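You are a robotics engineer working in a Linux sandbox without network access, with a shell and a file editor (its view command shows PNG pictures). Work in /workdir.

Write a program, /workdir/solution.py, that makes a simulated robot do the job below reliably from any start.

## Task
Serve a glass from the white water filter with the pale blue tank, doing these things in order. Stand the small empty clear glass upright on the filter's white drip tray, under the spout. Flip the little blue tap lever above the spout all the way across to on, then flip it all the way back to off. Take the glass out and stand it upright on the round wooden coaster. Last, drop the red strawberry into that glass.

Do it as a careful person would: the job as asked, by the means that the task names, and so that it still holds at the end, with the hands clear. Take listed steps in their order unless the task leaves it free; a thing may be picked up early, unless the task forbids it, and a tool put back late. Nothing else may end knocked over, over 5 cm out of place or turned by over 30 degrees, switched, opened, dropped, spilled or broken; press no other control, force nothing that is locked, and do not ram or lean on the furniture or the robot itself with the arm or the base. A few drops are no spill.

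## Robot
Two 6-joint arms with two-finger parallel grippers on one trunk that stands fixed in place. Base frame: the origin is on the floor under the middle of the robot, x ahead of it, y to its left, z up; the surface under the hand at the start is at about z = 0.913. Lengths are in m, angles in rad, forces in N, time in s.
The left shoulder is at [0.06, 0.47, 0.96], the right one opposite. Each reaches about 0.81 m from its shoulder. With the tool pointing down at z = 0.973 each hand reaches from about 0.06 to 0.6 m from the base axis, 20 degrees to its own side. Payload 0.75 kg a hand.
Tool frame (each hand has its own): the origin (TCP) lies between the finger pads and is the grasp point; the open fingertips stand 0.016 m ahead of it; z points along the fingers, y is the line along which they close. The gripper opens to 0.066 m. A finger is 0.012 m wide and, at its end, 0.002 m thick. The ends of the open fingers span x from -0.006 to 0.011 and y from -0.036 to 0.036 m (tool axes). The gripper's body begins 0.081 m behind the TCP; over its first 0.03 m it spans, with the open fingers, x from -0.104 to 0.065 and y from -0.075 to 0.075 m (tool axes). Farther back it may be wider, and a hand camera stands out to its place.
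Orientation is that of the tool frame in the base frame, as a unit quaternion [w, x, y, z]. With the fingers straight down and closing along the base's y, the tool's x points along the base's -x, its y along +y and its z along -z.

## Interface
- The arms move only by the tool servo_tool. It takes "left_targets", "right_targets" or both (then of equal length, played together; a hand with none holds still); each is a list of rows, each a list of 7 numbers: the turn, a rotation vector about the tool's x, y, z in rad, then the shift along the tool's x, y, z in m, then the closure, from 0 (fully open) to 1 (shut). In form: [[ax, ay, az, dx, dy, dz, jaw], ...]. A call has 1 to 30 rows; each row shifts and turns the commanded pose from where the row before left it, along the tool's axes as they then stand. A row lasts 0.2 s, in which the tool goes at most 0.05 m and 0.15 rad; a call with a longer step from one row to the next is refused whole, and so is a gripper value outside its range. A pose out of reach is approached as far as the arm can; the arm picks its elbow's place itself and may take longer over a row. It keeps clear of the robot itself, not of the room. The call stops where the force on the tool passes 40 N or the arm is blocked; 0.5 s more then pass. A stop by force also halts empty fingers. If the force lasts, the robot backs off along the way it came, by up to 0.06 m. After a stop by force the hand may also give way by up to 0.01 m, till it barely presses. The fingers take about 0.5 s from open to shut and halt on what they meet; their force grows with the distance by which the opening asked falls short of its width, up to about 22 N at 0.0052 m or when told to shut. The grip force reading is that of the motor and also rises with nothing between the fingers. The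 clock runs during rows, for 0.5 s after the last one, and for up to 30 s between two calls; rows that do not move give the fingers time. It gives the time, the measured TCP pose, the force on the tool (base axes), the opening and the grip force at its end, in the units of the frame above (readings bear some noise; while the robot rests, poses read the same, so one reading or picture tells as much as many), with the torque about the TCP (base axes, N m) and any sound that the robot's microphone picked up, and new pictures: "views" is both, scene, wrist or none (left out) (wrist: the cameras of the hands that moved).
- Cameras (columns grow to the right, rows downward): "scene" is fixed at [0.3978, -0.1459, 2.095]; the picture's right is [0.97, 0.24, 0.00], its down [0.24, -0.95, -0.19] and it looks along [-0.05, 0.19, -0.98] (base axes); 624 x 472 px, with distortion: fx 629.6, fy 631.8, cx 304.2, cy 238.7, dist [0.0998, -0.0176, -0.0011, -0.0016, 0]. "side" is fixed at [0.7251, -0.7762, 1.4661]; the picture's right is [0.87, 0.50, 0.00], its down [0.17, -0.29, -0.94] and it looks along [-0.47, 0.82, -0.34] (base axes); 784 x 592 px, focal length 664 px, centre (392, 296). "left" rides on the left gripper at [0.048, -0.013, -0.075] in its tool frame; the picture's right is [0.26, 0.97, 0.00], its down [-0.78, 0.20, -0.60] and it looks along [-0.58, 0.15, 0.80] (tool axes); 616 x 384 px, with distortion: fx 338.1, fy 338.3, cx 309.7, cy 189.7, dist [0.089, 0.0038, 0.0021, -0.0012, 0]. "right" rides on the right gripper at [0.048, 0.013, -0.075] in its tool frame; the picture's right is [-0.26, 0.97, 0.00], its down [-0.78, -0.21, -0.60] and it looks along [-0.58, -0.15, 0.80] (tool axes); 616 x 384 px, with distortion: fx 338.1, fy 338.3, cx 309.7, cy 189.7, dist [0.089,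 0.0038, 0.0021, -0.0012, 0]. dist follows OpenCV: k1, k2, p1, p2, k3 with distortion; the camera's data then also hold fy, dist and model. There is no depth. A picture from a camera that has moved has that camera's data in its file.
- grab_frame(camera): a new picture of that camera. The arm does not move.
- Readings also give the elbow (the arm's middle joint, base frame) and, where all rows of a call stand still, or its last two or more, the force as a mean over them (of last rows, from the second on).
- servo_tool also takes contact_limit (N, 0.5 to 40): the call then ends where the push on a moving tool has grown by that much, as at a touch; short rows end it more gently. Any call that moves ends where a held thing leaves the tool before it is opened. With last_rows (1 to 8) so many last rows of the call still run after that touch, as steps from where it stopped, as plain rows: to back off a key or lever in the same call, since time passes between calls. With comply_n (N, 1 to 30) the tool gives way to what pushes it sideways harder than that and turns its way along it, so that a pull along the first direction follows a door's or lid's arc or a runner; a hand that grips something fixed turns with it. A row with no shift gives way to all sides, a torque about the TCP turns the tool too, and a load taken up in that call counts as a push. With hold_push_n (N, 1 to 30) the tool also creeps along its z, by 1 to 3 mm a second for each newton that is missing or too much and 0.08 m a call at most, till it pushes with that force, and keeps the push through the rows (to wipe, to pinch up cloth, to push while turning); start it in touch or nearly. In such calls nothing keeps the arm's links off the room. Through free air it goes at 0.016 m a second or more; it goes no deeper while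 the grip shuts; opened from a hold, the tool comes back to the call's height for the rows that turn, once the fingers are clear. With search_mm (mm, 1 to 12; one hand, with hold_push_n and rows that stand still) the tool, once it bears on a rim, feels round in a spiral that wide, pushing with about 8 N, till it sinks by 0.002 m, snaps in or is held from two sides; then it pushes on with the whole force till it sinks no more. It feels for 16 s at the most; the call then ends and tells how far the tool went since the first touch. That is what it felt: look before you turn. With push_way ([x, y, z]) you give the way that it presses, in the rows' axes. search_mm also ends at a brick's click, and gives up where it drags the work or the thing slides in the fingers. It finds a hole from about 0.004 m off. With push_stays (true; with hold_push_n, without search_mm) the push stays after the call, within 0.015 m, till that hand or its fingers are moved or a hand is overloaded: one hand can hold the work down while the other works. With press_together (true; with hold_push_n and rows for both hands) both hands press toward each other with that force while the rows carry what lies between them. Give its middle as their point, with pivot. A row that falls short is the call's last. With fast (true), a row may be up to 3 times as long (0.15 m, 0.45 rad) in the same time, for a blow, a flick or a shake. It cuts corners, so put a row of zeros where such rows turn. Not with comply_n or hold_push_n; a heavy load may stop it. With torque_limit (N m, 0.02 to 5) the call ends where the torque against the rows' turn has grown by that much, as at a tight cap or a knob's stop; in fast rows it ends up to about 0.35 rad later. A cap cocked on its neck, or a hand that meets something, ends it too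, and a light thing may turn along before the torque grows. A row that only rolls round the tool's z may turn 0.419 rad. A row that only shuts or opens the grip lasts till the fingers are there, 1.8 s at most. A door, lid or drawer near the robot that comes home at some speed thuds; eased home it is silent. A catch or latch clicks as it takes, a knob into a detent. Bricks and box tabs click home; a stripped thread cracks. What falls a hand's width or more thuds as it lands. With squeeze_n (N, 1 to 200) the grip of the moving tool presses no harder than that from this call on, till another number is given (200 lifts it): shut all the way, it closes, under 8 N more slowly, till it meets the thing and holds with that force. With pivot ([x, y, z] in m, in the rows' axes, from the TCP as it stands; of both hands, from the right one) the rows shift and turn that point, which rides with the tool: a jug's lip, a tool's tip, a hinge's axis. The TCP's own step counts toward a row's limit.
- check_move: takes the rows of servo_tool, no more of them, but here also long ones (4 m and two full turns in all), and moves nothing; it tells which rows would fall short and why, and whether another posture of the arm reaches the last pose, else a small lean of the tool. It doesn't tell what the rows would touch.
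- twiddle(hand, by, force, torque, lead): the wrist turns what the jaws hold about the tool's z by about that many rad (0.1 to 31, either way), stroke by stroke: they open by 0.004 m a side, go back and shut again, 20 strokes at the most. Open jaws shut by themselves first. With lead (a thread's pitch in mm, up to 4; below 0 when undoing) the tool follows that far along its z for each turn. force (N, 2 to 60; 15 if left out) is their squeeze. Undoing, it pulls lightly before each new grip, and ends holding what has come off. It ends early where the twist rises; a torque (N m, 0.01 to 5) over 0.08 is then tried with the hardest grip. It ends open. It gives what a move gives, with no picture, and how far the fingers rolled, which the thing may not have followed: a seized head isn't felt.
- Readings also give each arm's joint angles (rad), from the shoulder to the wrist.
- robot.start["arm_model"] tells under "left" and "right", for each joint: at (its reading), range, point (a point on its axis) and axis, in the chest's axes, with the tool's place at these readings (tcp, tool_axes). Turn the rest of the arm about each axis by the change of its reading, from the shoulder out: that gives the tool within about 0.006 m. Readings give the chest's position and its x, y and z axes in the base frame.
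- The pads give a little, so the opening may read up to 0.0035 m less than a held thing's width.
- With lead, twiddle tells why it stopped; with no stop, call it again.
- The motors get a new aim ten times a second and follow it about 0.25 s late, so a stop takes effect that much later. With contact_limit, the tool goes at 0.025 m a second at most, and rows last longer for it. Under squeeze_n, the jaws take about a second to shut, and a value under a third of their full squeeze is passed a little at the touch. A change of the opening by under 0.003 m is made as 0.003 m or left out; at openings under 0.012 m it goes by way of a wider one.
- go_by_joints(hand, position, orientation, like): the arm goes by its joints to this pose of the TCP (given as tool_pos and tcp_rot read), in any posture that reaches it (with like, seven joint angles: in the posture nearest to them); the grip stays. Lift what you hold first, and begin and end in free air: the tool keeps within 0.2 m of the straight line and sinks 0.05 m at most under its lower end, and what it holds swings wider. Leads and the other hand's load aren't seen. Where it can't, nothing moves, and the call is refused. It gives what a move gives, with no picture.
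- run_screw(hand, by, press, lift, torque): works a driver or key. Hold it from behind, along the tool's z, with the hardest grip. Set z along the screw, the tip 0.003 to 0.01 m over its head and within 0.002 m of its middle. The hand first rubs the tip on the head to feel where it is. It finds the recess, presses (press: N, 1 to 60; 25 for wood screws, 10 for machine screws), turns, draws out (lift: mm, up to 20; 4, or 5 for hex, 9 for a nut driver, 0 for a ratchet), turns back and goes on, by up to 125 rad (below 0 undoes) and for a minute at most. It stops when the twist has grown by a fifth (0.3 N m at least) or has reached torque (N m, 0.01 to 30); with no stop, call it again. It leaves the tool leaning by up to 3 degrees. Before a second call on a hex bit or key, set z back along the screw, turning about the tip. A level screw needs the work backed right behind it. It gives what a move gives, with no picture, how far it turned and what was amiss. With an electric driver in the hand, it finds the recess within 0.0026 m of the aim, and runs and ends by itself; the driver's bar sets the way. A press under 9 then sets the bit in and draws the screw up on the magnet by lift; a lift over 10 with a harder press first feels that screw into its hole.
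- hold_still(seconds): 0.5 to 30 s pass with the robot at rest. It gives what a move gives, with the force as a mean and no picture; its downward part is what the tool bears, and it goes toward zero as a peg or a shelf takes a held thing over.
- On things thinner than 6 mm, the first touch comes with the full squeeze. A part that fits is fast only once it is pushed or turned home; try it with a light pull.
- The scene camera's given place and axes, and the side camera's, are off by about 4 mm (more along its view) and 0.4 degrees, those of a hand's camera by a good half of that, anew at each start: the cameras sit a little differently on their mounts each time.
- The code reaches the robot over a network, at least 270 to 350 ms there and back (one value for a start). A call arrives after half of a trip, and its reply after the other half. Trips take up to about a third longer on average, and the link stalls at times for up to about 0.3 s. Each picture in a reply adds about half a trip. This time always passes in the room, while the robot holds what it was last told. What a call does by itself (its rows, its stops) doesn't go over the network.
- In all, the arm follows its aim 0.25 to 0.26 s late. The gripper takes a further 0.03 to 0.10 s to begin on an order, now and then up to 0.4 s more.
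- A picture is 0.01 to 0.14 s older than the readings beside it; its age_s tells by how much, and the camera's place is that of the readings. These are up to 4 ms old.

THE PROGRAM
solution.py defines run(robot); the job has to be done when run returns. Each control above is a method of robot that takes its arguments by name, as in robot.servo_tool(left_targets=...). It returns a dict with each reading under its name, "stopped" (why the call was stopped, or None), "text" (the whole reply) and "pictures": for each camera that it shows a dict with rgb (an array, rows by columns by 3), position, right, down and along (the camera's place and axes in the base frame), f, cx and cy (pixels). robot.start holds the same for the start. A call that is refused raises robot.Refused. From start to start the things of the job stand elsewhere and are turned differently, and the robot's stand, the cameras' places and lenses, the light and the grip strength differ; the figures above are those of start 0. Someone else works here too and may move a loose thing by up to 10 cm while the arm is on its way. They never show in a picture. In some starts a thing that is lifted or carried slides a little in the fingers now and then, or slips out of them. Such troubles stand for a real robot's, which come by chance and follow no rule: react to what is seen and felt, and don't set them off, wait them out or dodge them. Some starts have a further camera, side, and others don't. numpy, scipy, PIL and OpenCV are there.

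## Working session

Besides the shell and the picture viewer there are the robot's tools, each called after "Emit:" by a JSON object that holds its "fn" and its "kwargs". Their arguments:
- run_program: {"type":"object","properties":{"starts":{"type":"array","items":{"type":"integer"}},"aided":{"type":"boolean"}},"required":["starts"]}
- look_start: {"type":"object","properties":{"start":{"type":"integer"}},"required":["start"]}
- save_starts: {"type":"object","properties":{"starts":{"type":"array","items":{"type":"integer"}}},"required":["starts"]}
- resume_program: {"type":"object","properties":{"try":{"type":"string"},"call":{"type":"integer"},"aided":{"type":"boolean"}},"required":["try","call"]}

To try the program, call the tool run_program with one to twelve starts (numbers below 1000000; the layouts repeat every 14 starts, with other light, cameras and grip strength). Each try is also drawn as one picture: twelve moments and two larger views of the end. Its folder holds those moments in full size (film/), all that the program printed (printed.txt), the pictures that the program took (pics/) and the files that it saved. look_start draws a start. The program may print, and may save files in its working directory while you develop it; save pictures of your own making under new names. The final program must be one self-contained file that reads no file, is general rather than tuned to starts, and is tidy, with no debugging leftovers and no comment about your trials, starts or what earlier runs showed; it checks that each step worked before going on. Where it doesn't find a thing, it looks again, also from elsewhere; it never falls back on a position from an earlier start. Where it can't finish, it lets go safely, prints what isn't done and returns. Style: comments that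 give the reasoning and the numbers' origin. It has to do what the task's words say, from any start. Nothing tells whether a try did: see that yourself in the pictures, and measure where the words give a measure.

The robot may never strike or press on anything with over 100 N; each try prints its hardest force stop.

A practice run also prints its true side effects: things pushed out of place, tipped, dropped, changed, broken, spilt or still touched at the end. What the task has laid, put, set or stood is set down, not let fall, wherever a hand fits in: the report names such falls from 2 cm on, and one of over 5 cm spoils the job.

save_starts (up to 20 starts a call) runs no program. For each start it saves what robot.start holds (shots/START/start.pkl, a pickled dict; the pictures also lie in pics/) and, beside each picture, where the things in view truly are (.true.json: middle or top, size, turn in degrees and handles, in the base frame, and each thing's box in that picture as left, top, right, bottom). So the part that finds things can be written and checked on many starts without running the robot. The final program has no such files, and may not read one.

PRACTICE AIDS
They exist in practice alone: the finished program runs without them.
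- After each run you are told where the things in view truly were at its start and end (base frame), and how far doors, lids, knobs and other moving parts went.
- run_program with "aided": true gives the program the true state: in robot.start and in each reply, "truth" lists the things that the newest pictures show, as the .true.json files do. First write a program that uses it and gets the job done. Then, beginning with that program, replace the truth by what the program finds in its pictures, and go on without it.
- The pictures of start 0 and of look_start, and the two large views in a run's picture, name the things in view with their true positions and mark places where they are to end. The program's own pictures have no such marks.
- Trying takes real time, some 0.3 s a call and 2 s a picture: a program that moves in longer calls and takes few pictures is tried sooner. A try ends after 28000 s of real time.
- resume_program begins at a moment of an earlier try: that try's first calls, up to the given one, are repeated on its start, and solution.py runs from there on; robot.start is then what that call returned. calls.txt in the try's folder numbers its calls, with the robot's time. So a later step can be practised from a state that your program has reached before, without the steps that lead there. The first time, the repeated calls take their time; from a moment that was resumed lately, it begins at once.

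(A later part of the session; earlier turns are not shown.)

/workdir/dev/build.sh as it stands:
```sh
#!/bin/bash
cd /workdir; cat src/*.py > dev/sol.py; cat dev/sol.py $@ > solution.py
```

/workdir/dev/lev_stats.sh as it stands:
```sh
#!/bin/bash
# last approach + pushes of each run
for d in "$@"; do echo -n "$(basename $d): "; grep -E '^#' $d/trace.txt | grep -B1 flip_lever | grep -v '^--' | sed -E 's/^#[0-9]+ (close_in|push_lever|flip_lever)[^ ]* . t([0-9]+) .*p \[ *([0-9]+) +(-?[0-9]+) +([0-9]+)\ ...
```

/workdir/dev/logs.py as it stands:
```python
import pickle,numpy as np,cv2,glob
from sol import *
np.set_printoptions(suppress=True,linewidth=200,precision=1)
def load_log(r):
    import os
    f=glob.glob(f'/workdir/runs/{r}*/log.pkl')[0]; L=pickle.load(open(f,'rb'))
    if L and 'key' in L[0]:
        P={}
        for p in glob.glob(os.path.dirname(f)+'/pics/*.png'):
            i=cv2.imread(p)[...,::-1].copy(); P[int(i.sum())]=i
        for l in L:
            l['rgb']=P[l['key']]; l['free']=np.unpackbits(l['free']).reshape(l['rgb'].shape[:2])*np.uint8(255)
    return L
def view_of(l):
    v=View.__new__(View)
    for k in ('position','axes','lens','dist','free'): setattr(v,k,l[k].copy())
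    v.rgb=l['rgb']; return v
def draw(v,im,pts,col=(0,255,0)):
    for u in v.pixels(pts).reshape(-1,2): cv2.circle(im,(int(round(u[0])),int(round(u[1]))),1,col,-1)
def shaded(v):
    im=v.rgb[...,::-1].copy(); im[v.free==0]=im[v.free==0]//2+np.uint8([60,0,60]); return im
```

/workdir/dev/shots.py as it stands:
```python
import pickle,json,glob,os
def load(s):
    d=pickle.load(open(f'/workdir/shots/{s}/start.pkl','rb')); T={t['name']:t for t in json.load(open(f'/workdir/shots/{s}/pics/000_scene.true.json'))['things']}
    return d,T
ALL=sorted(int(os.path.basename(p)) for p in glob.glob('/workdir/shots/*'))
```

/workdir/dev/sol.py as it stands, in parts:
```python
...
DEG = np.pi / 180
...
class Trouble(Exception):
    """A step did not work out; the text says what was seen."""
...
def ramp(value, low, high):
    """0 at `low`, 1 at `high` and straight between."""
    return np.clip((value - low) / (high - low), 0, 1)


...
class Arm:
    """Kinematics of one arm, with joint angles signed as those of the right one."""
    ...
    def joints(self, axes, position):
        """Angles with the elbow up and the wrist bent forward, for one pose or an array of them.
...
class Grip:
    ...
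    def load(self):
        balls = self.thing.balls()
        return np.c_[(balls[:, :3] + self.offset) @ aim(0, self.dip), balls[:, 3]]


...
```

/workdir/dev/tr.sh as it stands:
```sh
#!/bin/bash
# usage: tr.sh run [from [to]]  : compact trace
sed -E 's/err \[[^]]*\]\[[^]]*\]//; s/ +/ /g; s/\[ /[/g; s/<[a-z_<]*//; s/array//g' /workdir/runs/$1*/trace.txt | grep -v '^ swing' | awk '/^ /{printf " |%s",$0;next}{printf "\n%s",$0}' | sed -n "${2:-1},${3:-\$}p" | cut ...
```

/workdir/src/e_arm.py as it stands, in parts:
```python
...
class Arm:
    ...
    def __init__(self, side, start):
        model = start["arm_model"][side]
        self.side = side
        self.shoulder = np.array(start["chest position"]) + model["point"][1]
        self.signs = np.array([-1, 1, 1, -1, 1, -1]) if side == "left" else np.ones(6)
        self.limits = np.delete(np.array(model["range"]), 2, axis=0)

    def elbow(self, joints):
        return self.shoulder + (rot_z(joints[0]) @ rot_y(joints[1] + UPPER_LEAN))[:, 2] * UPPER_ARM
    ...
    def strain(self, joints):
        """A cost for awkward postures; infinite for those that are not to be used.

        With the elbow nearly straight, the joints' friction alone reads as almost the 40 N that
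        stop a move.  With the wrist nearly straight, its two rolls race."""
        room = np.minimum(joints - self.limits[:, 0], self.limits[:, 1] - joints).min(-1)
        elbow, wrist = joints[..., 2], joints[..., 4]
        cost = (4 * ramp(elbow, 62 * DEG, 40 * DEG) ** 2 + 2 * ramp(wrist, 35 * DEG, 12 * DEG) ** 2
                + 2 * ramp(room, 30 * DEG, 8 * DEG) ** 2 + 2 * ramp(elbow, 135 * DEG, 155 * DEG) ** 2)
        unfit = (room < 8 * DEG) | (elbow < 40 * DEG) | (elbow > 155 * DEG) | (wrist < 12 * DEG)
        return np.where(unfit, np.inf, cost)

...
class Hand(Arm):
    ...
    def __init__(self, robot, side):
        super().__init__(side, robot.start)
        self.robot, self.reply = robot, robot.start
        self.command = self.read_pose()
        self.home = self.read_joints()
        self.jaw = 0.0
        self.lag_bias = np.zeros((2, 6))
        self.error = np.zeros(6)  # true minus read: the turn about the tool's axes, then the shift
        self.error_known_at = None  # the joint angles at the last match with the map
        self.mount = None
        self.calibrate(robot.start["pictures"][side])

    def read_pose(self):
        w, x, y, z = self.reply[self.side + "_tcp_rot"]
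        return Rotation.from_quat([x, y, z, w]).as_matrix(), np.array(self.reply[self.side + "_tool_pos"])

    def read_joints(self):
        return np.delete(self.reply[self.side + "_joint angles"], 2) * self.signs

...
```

```bash
cd /workdir; W=230 dev/tr.sh 022_start104 1 50; W=230 dev/tr.sh 022_start106 1 16; dev/lev_stats.sh runs/022*
```

```text
SURVEY [490.5 118.8 0. ] 0.4 [('glass', ([455., -117., 913.])), ('coaster', ([340., -280., 913.])), ('strawberry', ([378., 10., 913.]))]
PICK glass left 30 -30 [455. -117. 913.]
#0 come_near l t9 p [367 -44 1057] F17 w66.0/0  | glass [-0.6 1.6] [(0.73, 2), (0.24, 17)]
#1 close_in l t12 p [394 -79 1042] miss [0.9 1. -1.3] 0.7 F24 w66.0/0  | glass [-0.1 0.1] [(0.68, 0), (0.26, 37)]
#2 close_in l t14 p [409 -90 1021] miss [-0.2 -0.6 -2.6] 0.2 F26 w66.0/0  | glass [-0.3 0.5] [(0.65, 1), (0.22, 50)]
#3 close_in l t17 p [423 -97 1008] miss [0. 0.2 -0.2] 0.4 F27 w66.0/0  | glass [-0.1 -0.4] [(0.68, 0), (0.25, 27)]
#4 close_in l t19 p [431 -104 995] miss [-1.8 -0.7 -1.1] 0.4 F29 w66.0/0  | glass [-0.3 -0.1] [(0.67, 0), (0.26, 26)]
#5 close_in l t21 p [442 -108 983] miss [0. 1. -1.8] 0.2 F30 w66.0/0  | glass [0.2 0.1] [(0.63, 0), (0.28, 24)]
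#6 close_in l t23 p [450 -114 976] miss [-0.5 -0.5 -0.2] 0.2 F33 w66.0/0  | glass [-0.2 0.1] [(0.62, 0), (0.17, 21)]
#7 pick l t25 p [450 -114 977] F4 w53.6/26  | hold 0.67 [5. -0.1 -65.2] foot [454.7 -116.4 911.7]
CARRY [490.5 118.8 929. ] 0
#8 go_with_load l t27 p [452 -113 1004] miss [1.6 1. -4.7] 0.6 F36 w53.6/26  | hold 0.63 [6. -0.2 -65.6] foot [456.5 -115.8 938.4] | tray False [490.5 118.8 0. ]
TROUBLE stopped in row 3 (left hand): the force on the tool passed its limit at 40 N (the readings are from after the stop); the commanded pose is now the measured one
CARRY [435. -105. 913.] -29
#9 go_with_load l t32 p [452 -114 1021] miss [0.4 -1.2 12.1] 0.8 F28 w53.6/26  | hold 0.56 [3.4 0.1 -64.5] foot [455.4 -116.1 956.7]
TROUBLE stopped in row 3 (left hand): the force on the tool passed its limit at 40 N (the readings are from after the stop); the commanded pose is now the measured one
#10 go_with_load l t36 p [455 -109 994] miss [1.6 -1.1 11.3] 1.3 F9 w53.6/26  | hold 0.55 [3.5 1.1 -64.5] foot [458.5 -111. 929.4]
#11 go_with_load l t39 p [452 -111 981] miss [-0.6 -2.3 7. ] 1.3 F5 w53.6/26  | hold 0.53 [2.8 0.7 -64.1] foot [455.8 -112.8 916.5]
#12 set_down l t44 p [385 -76 1064] miss [-0.6 -1.8 6.8] 0.9 F27 w65.6/0  | glass [0.7 -1.8] [(0.69, 2), (0.3, 50)]
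PICK glass right 35 10 [456.5 -114.6 913. ]
#13 come_near r t58 p [368 -124 1069] F8 w66.0/0  | glass [-0.4 -1.1] [(0.74, 1), (0.26, 121)]
#14 close_in r t61 p [392 -129 1049] miss [0.1 -1.5 -0.2] 1.5 F7 w66.0/0  | glass [-0.4 -0. ] [(0.74, 0), (0.29, 56)]
#15 close_in r t63 p [409 -125 1026] miss [0.2 -1. -1.8] 0.4 F5 w66.0/0  | glass [0. 0.1] [(0.74, 0), (0.3, 56)]
#16 close_in r t66 p [424 -120 1011] miss [0.7 1.5 1. ] 0.4 F15 w66.0/0  | glass [0.6 0.4] [(0.72, 1), (0.31, 127)]
#17 close_in r t68 p [435 -118 998] miss [-0. 1.5 0.2] 0.3 F15 w66.0/0  | glass [-0.1 0. ] [(0.68, 0), (0.24, 119)]
#18 close_in r t70 p [445 -117 986] miss [0.7 0.6 -0.4] 0.4 F15 w66.0/0  | glass [0.3 -0.1] [(0.69, 0), (0.38, 83)]
#19 close_in r t72 p [453 -116 977] miss [0.6 0.5 0.8] 0.5 F15 w66.0/0  | glass [-0.3 0.4] [(0.62, 1), (0.32, 27)]
#20 pick r t74 p [454 -115 977] F16 w52.0/26  | hold 0.62 [3.3 1.2 -65.8] foot [457.4 -113.1 910.9]
CARRY [435. -70. 913.] 10
#21 go_with_load r t76 p [453 -114 1003] miss [-1. 0.4 -6.1] 0.9 F11 w52.0/25  | hold 0.7 [5.3 1.8 -66.6] foot [457.2 -111.9 936.6]
#22 go_with_load r t78 p [441 -94 1008] miss [-0.2 0.2 -1.8] 0.4 F16 w52.0/26  | hold 0.66 [4.2 2. -66.2] foot [444.5 -91.6 942.1]
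#23 go_with_load r t80 p [431 -72 1008] miss [0.2 0.7 -1.9] 0.4 F19 w52.0/26  | hold 0.65 [4.5 1.6 -66.2] foot [435. -69.8 941.6]
#24 go_with_load r t82 p [430 -72 984] miss [-1.3 -0. -0.6] 0.5 F6 w52.0/26  | hold 0.63 [4.5 1.6 -66.2] foot [433.2 -70.2 917.4]
#25 go_with_load r t84 p [430 -72 977] miss [-1.3 0.5 2.1] 0.2 F8 w52.0/26  | hold 0.61 [4. 1.5 -66.4] foot [433.1 -69.6 910.9]
#26 go_with_load r t85 p [431 -71 977] miss [-0.6 1.1 5.7] 0.7 F11 w52.0/26  | hold 0.58 [2.9 1.2 -65.8] foot [433.8 -68.8 911.4]
#27 set_down r t90 p [362 -83 1054] miss [-0.4 1.1 -1.7] 1.0 F10 w66.0/0  | glass [-0.6 -1.2] [(0.77, 1), (0.27, 22)]
PICK glass left 30 -30 [433.2 -70. 913. ]
#28 come_near l t101 p [353 -25 1068] F9 w65.6/0  | glass [0.2 1.5] [(0.61, 2), (0.3, 126)]
#29 close_in l t104 p [372 -31 1048] miss [-0.1 1.6 5. ] 0.6 F14 w65.6/0  | glass [-0.3 -0.1] [(0.64, 0), (0.3, 56)]
#30 close_in l t107 p [387 -43 1024] miss [-1. -0.2 0.1] 0.3 F19 w65.6/0  | glass [-0.1 0.2] [(0.63, 0), (0.29, 28)]
#31 close_in l t109 p [402 -49 1006] miss [-0.5 1.3 -2.2] 0.4 F20 w65.6/0  | glass [0.3 -0. ] [(0.63, 0), (0.27, 27)]
#32 close_in l t112 p [413 -56 995] miss [0.3 0.1 -0.4] 0.3 F21 w65.6/0  | glass [-0.4 -0.1] [(0.64, 0), (0.3, 11)]
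#33 close_in l t114 p [421 -61 985] miss [-0.8 1.1 -0.6] 0.3 F21 w65.6/0  | glass [0.3 -0.1] [(0.64, 0), (0.18, 34)]
#34 close_in l t116 p [430 -67 975] miss [0. 0.1 -0.8] 0.3 F21 w65.6/0  | glass [0.2 -0.2] [(0.61, 0), (0.31, 18)]
#35 pick l t118 p [430 -67 976] F7 w53.2/26  | hold 0.58 [5.2 0.1 -64.2] foot [434.5 -69.8 911.7]
CARRY [490.5 118.8 929. ] 10
#36 go_with_load l t121 p [430 -68 995] miss [0.4 -0.8 -13. ] 1.0 F11 w53.2/26  | hold 0.62 [6.2 -0.6 -64.2] foot [434.8 -70.8 930.4] | tray False [490.5 118.8 0. ]
#37 go_with_load l t123 p [439 -25 997] miss [-1.1 3.9 -11. ] 1.4 F24 w53.2/26  | hold 0.61 [7.1 -0.7 -64.6] foot [444.2 -27.7 932. ] | tray False [490.5 118.8 0. ]
#38 go_with_load l t126 p [449 8 1004] miss [-1.2 0.3 -4.2] 1.2 F25 w53.2/26  | hold 0.59 [6.3 -0.9 -64.6] foot [454.3 7.1 939.2] | tray False [490.5 118.8 0. ]

SURVEY [502.2 155.8 0. ] 0.4 [('glass', ([449., -6., 913.])), ('coaster', ([330., -166., 913.])), ('strawberry', ([324., -46., 913.]))]
PICK glass left 30 -20 [449. -6. 913.]
#0 come_near l t9 p [365 36 1063] F6 w66.0/0  | glass [0.4 3.4] [(0.62, 3), (0.31, 65)]
#1 close_in l t12 p [383 22 1045] miss [0.5 0.3 1.5] 0.5 F16 w66.0/0  | glass [0. -0.4] [(0.63, 0), (0.25, 93)]
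#2 close_in l t14 p [401 14 1025] miss [0.7 -1.1 0.9] 0.4 F17 w66.0/0  | glass None [(0.46, 77), (0.22, 42)]
TROUBLE the glass is not where it was
SURVEY [502.1 155.7 0. ] 0.4 [('coaster', ([330., -166., 913.])), ('strawberry', ([324., -46., 913.]))]
#3 locate l t27 p [410 147 1103] miss [82.1 106.5 0.4] 56.3 F6 w66.0/0  | glass [-31.4 -69.6] [(0.54, 76), (0.28, 144)]
PICK glass left 35 -30 [418.1 -72.5 913. ]
#4 come_near l t37 p [340 -26 1067] F18 w66.0/0  | glass [-0.2 -0. ] [(0.68, 0), (0.35, 95)]
#5 close_in l t39 p [361 -40 1047] miss [-0.7 0.5 -1.4] 0.5 F17 w66.0/0  | glass [-0.6 -0.4] [(0.7, 1), (0.34, 90)]
#6 close_in l t42 p [376 -49 1027] miss [-0.3 0. -1.2] 0.3 F19 w66.0/0  | glass [0.5 0.1] [(0.67, 1), (0.29, 23)]
#7 close_in l t44 p [389 -56 1010] miss [-0. 0.7 -0.7] 0.3 F19 w66.0/0  | glass [-0. -0.] [(0.66, 0), (0.3, 15)]
#8 close_in l t47 p [399 -62 997] miss [0.7 -0.5 -0.8] 0.2 F19 w66.0/0  | glass [-0.1 0. ] [(0.63, 0), (0.28, 55)]
#9 close_in l t49 p [407 -67 986] miss [0.6 0.1 0. ] 0.1 F19 w66.0/0  | glass [0. 0.4] [(0.62, 0), (0.27, 12)]
022_start104: in t165 z1099 [-0.8 1.3 -0.8] g0 -0.0|flip_lever t168 z1103 [0.3 0.4 3.1] g0 click 37.9|flip_lever t171 z1098 [-2.6 2.3 -1.9] g0 click 0.1|
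022_start105: in t70 z1100 [-1. -0. -0.2] g0 -0.0|flip_lever t72 z1102 [2.1 -1.2 1.5] g0 click 37.9|flip_lever t75 z1101 [-3.4 2.3 1.1] g0 click 0.2|#26 regain_lever<flip_lever<work_lever l t78 p [517 314 1120] err [-2.6 3.2 -4. ][ 2.2 -1.2 7.7] miss [0.9 0.8 2.3] 1.6 F12 w19.5/0 0.0|in t80 z1101 [0.6 1.8 1.5] g0 0.0|
022_start106: in t102 z1099 [-0.2 -0.5 -0.5] g0 -0.0|flip_lever t104 z1103 [-1.5 -1.1 2.6] g0 click 37.9|flip_lever t108 z1097 [0.4 4.1 -3. ] g0 click 0.1|
022_start107: in t118 z1101 [1.2 0.9 0.8] g0 -0.0|flip_lever t121 z1100 [0.7 -0.7 0.2] g0 click 37.8|flip_lever t124 z1100 [-1.2 2. -0.1] g0 click 0.2|
022_start108: in t69 z1102 [1.4 0.5 2.1] g0 -0.0|flip_lever t72 z1098 [1.2 3.2 -1.7] g0 click 38.0|flip_lever t75 z1103 [-2.6 -4.4 2.7] g0 click 0.1|
022_start109: in t71 z1099 [0.2 0.2 -0.8] g0 -0.0|flip_lever t74 z1100 [-0.3 -0.4 -0.3] g0 click 38.0|flip_lever t77 z1099 [0.1 1.1 -0.9] g0 click 0.1|
022_start110: in t115 z1100 [0.3 -0. 0.1] g0 -0.0|flip_lever t117 z1101 [1.7 -1.1 0.7] g0 click 37.9|flip_lever t121 z1100 [-1. 2.3 0.1] g0 click 0.2|
022_start111: in t74 z1099 [0.3 1.2 -1.4] g0 -0.0|flip_lever t77 z1103 [-1. -0.1 3.5] g0 click 37.9|flip_lever t80 z1101 [-0.4 0.7 0.7] g0 click 0.2|
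```

```bash
cd /workdir/dev; cat > t_f.py <<'E'
import re,glob,pickle,numpy as np
from sol import *
from shots import load
d,T=load(0); arms={s:Arm(s,d) for s in ('left','right')}
rows=[]
for r in sorted(glob.glob('/workdir/runs/01[56]_*')+glob.glob('/workdir/runs/02[2-9]_*')):
    try: L=pickle.load(open(r+'/log.pkl','rb'))
    except Exception: continue
    F={int(m[1]):int(m[2]) for m in re.finditer(r'^#(\d+) .* F(\d+) w',open(r+'/trace.txt').read(),re.M)}
    for k,l in enumerate(L):
        if 'set_down' in l['tag'] and 'go_with' in l['tag']: continue
        q=arms[l['side']].joints(*l['pose']); rows.append((q[2]/DEG,q[4]/DEG,F[k],q[1]/DEG,r[-12:],k))
A=np.array([r[:4] for r in rows])
for lo in range(35,125,5):
    m=(A[:,0]>=lo)&(A[:,0]<lo+5)
    if m.any(): print(lo,m.sum(),np.percentile(A[m,2],[50,90,100]).round())
for r in sorted(rows,key=lambda r:-r[2])[:14]: print(np.round(r[:4]),r[4:])
E
python3 t_f.py
```

```text
40 1 [26. 26. 26.]
45 7 [28. 34. 36.]
50 21 [12. 30. 33.]
55 51 [23. 28. 32.]
60 110 [21. 26. 29.]
65 162 [20. 25. 31.]
70 163 [19. 23. 32.]
75 218 [18. 22. 29.]
80 164 [16. 23. 33.]
85 94 [16. 21. 25.]
90 122 [14. 20. 23.]
95 87 [15. 19. 24.]
100 105 [13. 18. 20.]
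105 44 [14. 18. 18.]
110 35 [15. 17. 19.]
115 41 [14. 17. 18.]
120 27 [12. 15. 18.]
[50. 41. 36. 45.] ('022_start104', 8)
[80. 46. 33. 15.] ('/015_start10', 29)
[48. 62. 33. 35.] ('/015_start11', 24)
[54. 38. 33. 46.] ('022_start104', 6)
[57. 38. 32. 43.] ('016_start104', 5)
[54. 38. 32. 46.] ('016_start104', 6)
[74. 55. 32. 19.] ('016_start104', 29)
[65. 41. 31. 37.] ('016_start104', 9)
[69. 47. 30. 24.] ('/015_start11', 23)
[55. 58. 30. 33.] ('/015_start11', 31)
[57. 38. 30. 43.] ('022_start104', 5)
[47. 68. 30. 35.] ('022_start109', 24)
[67. 40. 29. 36.] ('/015_start11', 9)
[71. 57. 29. 34.] ('/015_start11', 43)
```

```bash
cd /workdir/dev; cat t_plan.py; cat shots.py
```

```text
from logs import *
from shots import *
import sys,time
class R:
    Refused=ValueError
    def __init__(s,d): s.start=d
    def grab_frame(s,camera): return {'pictures':{camera:s.start['pictures'][camera]}}
def show(p): return f"{p[0]:.1f} {p[1].hand.side[0]} d{p[1].dip/DEG:.0f} {p[2]/DEG:.0f}>{p[3]/DEG:.0f}" if p[1] else 'none'
for s in map(int,sys.argv[1:]):
    d,T=load(s); j=Job(R(d)); t=time.time(); j.survey(); r=j.room; o=[f'{s} survey {time.time()-t:.1f}s glass off {apart(r.glass.foot,T["juice glass"]["centre"])*1e3:.0f}']
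    if apart(r.glass.foot,T["juice glass"]["centre"])>.025: r.glass.foot=at_height(T["juice glass"]["centre"],COUNTER_Z)
    for thing,tg in ((r.glass,j.under_spout),(r.glass,j.on_coaster),(r.berry,j.over_glass)):
        p=j.plan(thing,thing.foot,tg()); x=show(p)
        if p[0]>5:
            t=time.time(); c,sp=j.relay_spot(thing,tg())
            x+=f' [relay {c:.1f} {time.time()-t:.1f}s'+(f' {sp[:2]*100} {show(j.plan(thing,thing.foot,sp))}; {show(j.plan(thing,sp,tg()))}]' if sp is not None else ']')
        o.append(x); thing.foot=tg()
    print(' | '.join(o))
import pickle,json,glob,os
def load(s):
    d=pickle.load(open(f'/workdir/shots/{s}/start.pkl','rb')); T={t['name']:t for t in json.load(open(f'/workdir/shots/{s}/pics/000_scene.true.json'))['things']}
    return d,T
ALL=sorted(int(os.path.basename(p)) for p in glob.glob('/workdir/shots/*'))
```

```bash
cd /workdir; (cd dev; python3 t_plan.py 0 1 2 3 4 5 6 7 8 9 10 11 12 13 | sed -E 's/survey [^|]*\|//' > /tmp/p_old.txt) ; python3 - <<'E'
p='src/e_arm.py'; s=open(p).read()
s=s.replace('''        cost = (4 * ramp(elbow, 62 * DEG, 40 * DEG) ** 2 + 2 * ramp(wrist, 35 * DEG, 12 * DEG) ** 2
                + 2 * ramp(room, 30 * DEG, 8 * DEG) ** 2 + 2 * ramp(elbow, 135 * DEG, 155 * DEG) ** 2)
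''','''        cost = (self.stretch_cost * ramp(elbow, 66 * DEG, 40 * DEG) ** 2
                + 2 * ramp(elbow, 135 * DEG, 155 * DEG) ** 2
                + 2 * ramp(wrist, 35 * DEG, 12 * DEG) ** 2 + 2 * ramp(room, 30 * DEG, 8 * DEG) ** 2)
''')
s=s.replace('''        self.limits = np.delete(np.array(model["range"]), 2, axis=0)
''','''        self.limits = np.delete(np.array(model["range"]), 2, axis=0)
        self.stretch_cost = 7.0
''')
s=s.replace('''            self.command = self.read_pose()
            raise Trouble(self.reply["stopped"])
''','''            self.command = self.read_pose()
            if self.read_joints()[2] < 60 * DEG:  # friction may have done it: stretch less from now on
                self.stretch_cost *= 2
            raise Trouble(self.reply["stopped"])
''')
open(p,'w').write(s)
E
dev/build.sh dev/trace.py; cd dev;  python3 t_plan.py 0 1 2 3 4 5 6 7 8 9 10 11 12 13 | sed -E 's/survey [^|]*\|//' > /tmp/p_new.txt; paste -d'\n' /tmp/p_old.txt /tmp/p_new.txt
```

```text
0  2.1 l d35 -30>20 | 1.5 l d30 0>-30 | 2.5 r d50 10>10
0  2.1 l d35 -30>20 | 1.6 l d30 0>-30 | 2.5 r d50 10>10
1  1.0 l d30 20>20 | 1.4 l d30 10>-10 | 2.5 r d50 30>30
1  1.0 l d30 20>20 | 1.4 l d30 10>-10 | 2.5 r d50 40>30
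2  3.2 r d30 70>60 | 3.0 r d30 40>-20 | 2.6 r d50 -10>-10
2  4.1 r d30 70>60 | 3.8 r d30 40>-20 | 2.6 r d50 -10>-10
3  1.2 l d30 -20>0 | 3.4 r d25 40>0 | 2.6 r d50 10>10
3  1.3 l d30 -20>0 | 4.5 r d25 40>0 | 2.6 r d50 10>10
4  2.4 r d30 0>40 | 2.6 r d30 70>90 | 2.4 r d50 -20>-20
4  3.2 r d30 0>40 | 3.3 r d30 60>100 | 2.4 r d50 -20>-20
5  2.8 l d30 -70>-60 | 6.6 l d25 0>-50 [relay 1.8 1.8s [47.   3.5] 1.0 l d30 0>-10; 0.7 r d35 80>80] | 2.5 r d50 10>10
5  2.8 l d30 -70>-60 | 9.7 l d25 0>-50 [relay 1.8 1.7s [47.   3.5] 1.0 l d30 0>-10; 0.7 r d35 80>80] | 2.5 r d50 10>10
6  5.4 l d25 -30>-10 [relay 1.5 2.2s [ 43.5 -10.5] 0.1 r d35 -20>-20; 1.3 l d30 -30>10] | 4.5 r d25 70>80 | 2.8 r d50 10>10
6  7.5 r d25 90>70 [relay 1.6 2.6s [ 43.5 -10.5] 0.1 r d35 -20>-20; 1.5 l d30 -30>10] | 6.1 r d25 70>80 [relay 2.0 2.3s [ 36.5 -10.5] 1.5 l d30 0>-30; 0.6 r d35 -20>-20] | 2.8 r d50 10>10
7  1.2 l d30 10>10 | 1.7 l d30 10>-30 | 3.1 r d50 80>80
7  1.2 l d30 10>10 | 1.7 l d30 10>-30 | 3.8 r d50 80>80
8  1.1 l d30 -20>10 | 1.6 l d30 0>-40 | 2.4 r d50 -10>-10
8  1.1 l d30 -20>10 | 2.0 l d30 10>-50 | 2.4 r d50 -10>-10
9  none [relay 2.1 1.8s [33. 14.] 1.2 r d35 10>40; 0.9 l d30 10>10] | 1.2 l d30 0>-20 | 2.4 r d50 10>10
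9  none [relay 2.2 1.8s [33. 14.] 1.3 r d35 10>40; 0.9 l d30 10>10] | 1.2 l d30 0>-20 | 2.4 r d50 20>20
10  1.4 l d30 -30>0 | 1.4 l d30 0>-40 | 2.5 r d50 -10>-10
10  1.4 l d30 -30>0 | 1.4 l d30 10>-40 | 2.5 r d50 -10>-10
11  1.7 l d30 -30>0 | none [relay 1.6 1.6s [43.5 -3.5] 1.0 l d30 0>-10; 0.6 r d35 -10>-10] | 2.4 r d50 -10>-10
11  1.9 l d30 -40>0 | none [relay 1.6 1.6s [43.5 -3.5] 1.0 l d30 0>-10; 0.6 r d35 0>0] | 2.4 r d50 -10>-10
12  none [relay 1.5 1.6s [47.  0.] 0.6 r d45 10>10; 1.0 l d30 0>0] | none [relay 1.9 2.3s [47.  0.] 1.0 l d30 0>0; 1.0 r d35 0>0] | 2.4 r d50 -30>-30
12  none [relay 1.6 1.6s [47.  0.] 0.6 r d45 10>20; 1.0 l d30 0>0] | none [relay 1.9 2.3s [43.5  0. ] 1.0 l d30 0>0; 0.9 r d35 0>0] | 2.4 r d50 -20>-20
13  1.7 l d30 -40>0 | 2.2 r d30 70>90 | 2.6 r d50 0>0
13  1.8 l d30 -40>10 | 2.2 r d30 70>90 | 2.6 r d50 0>0
```

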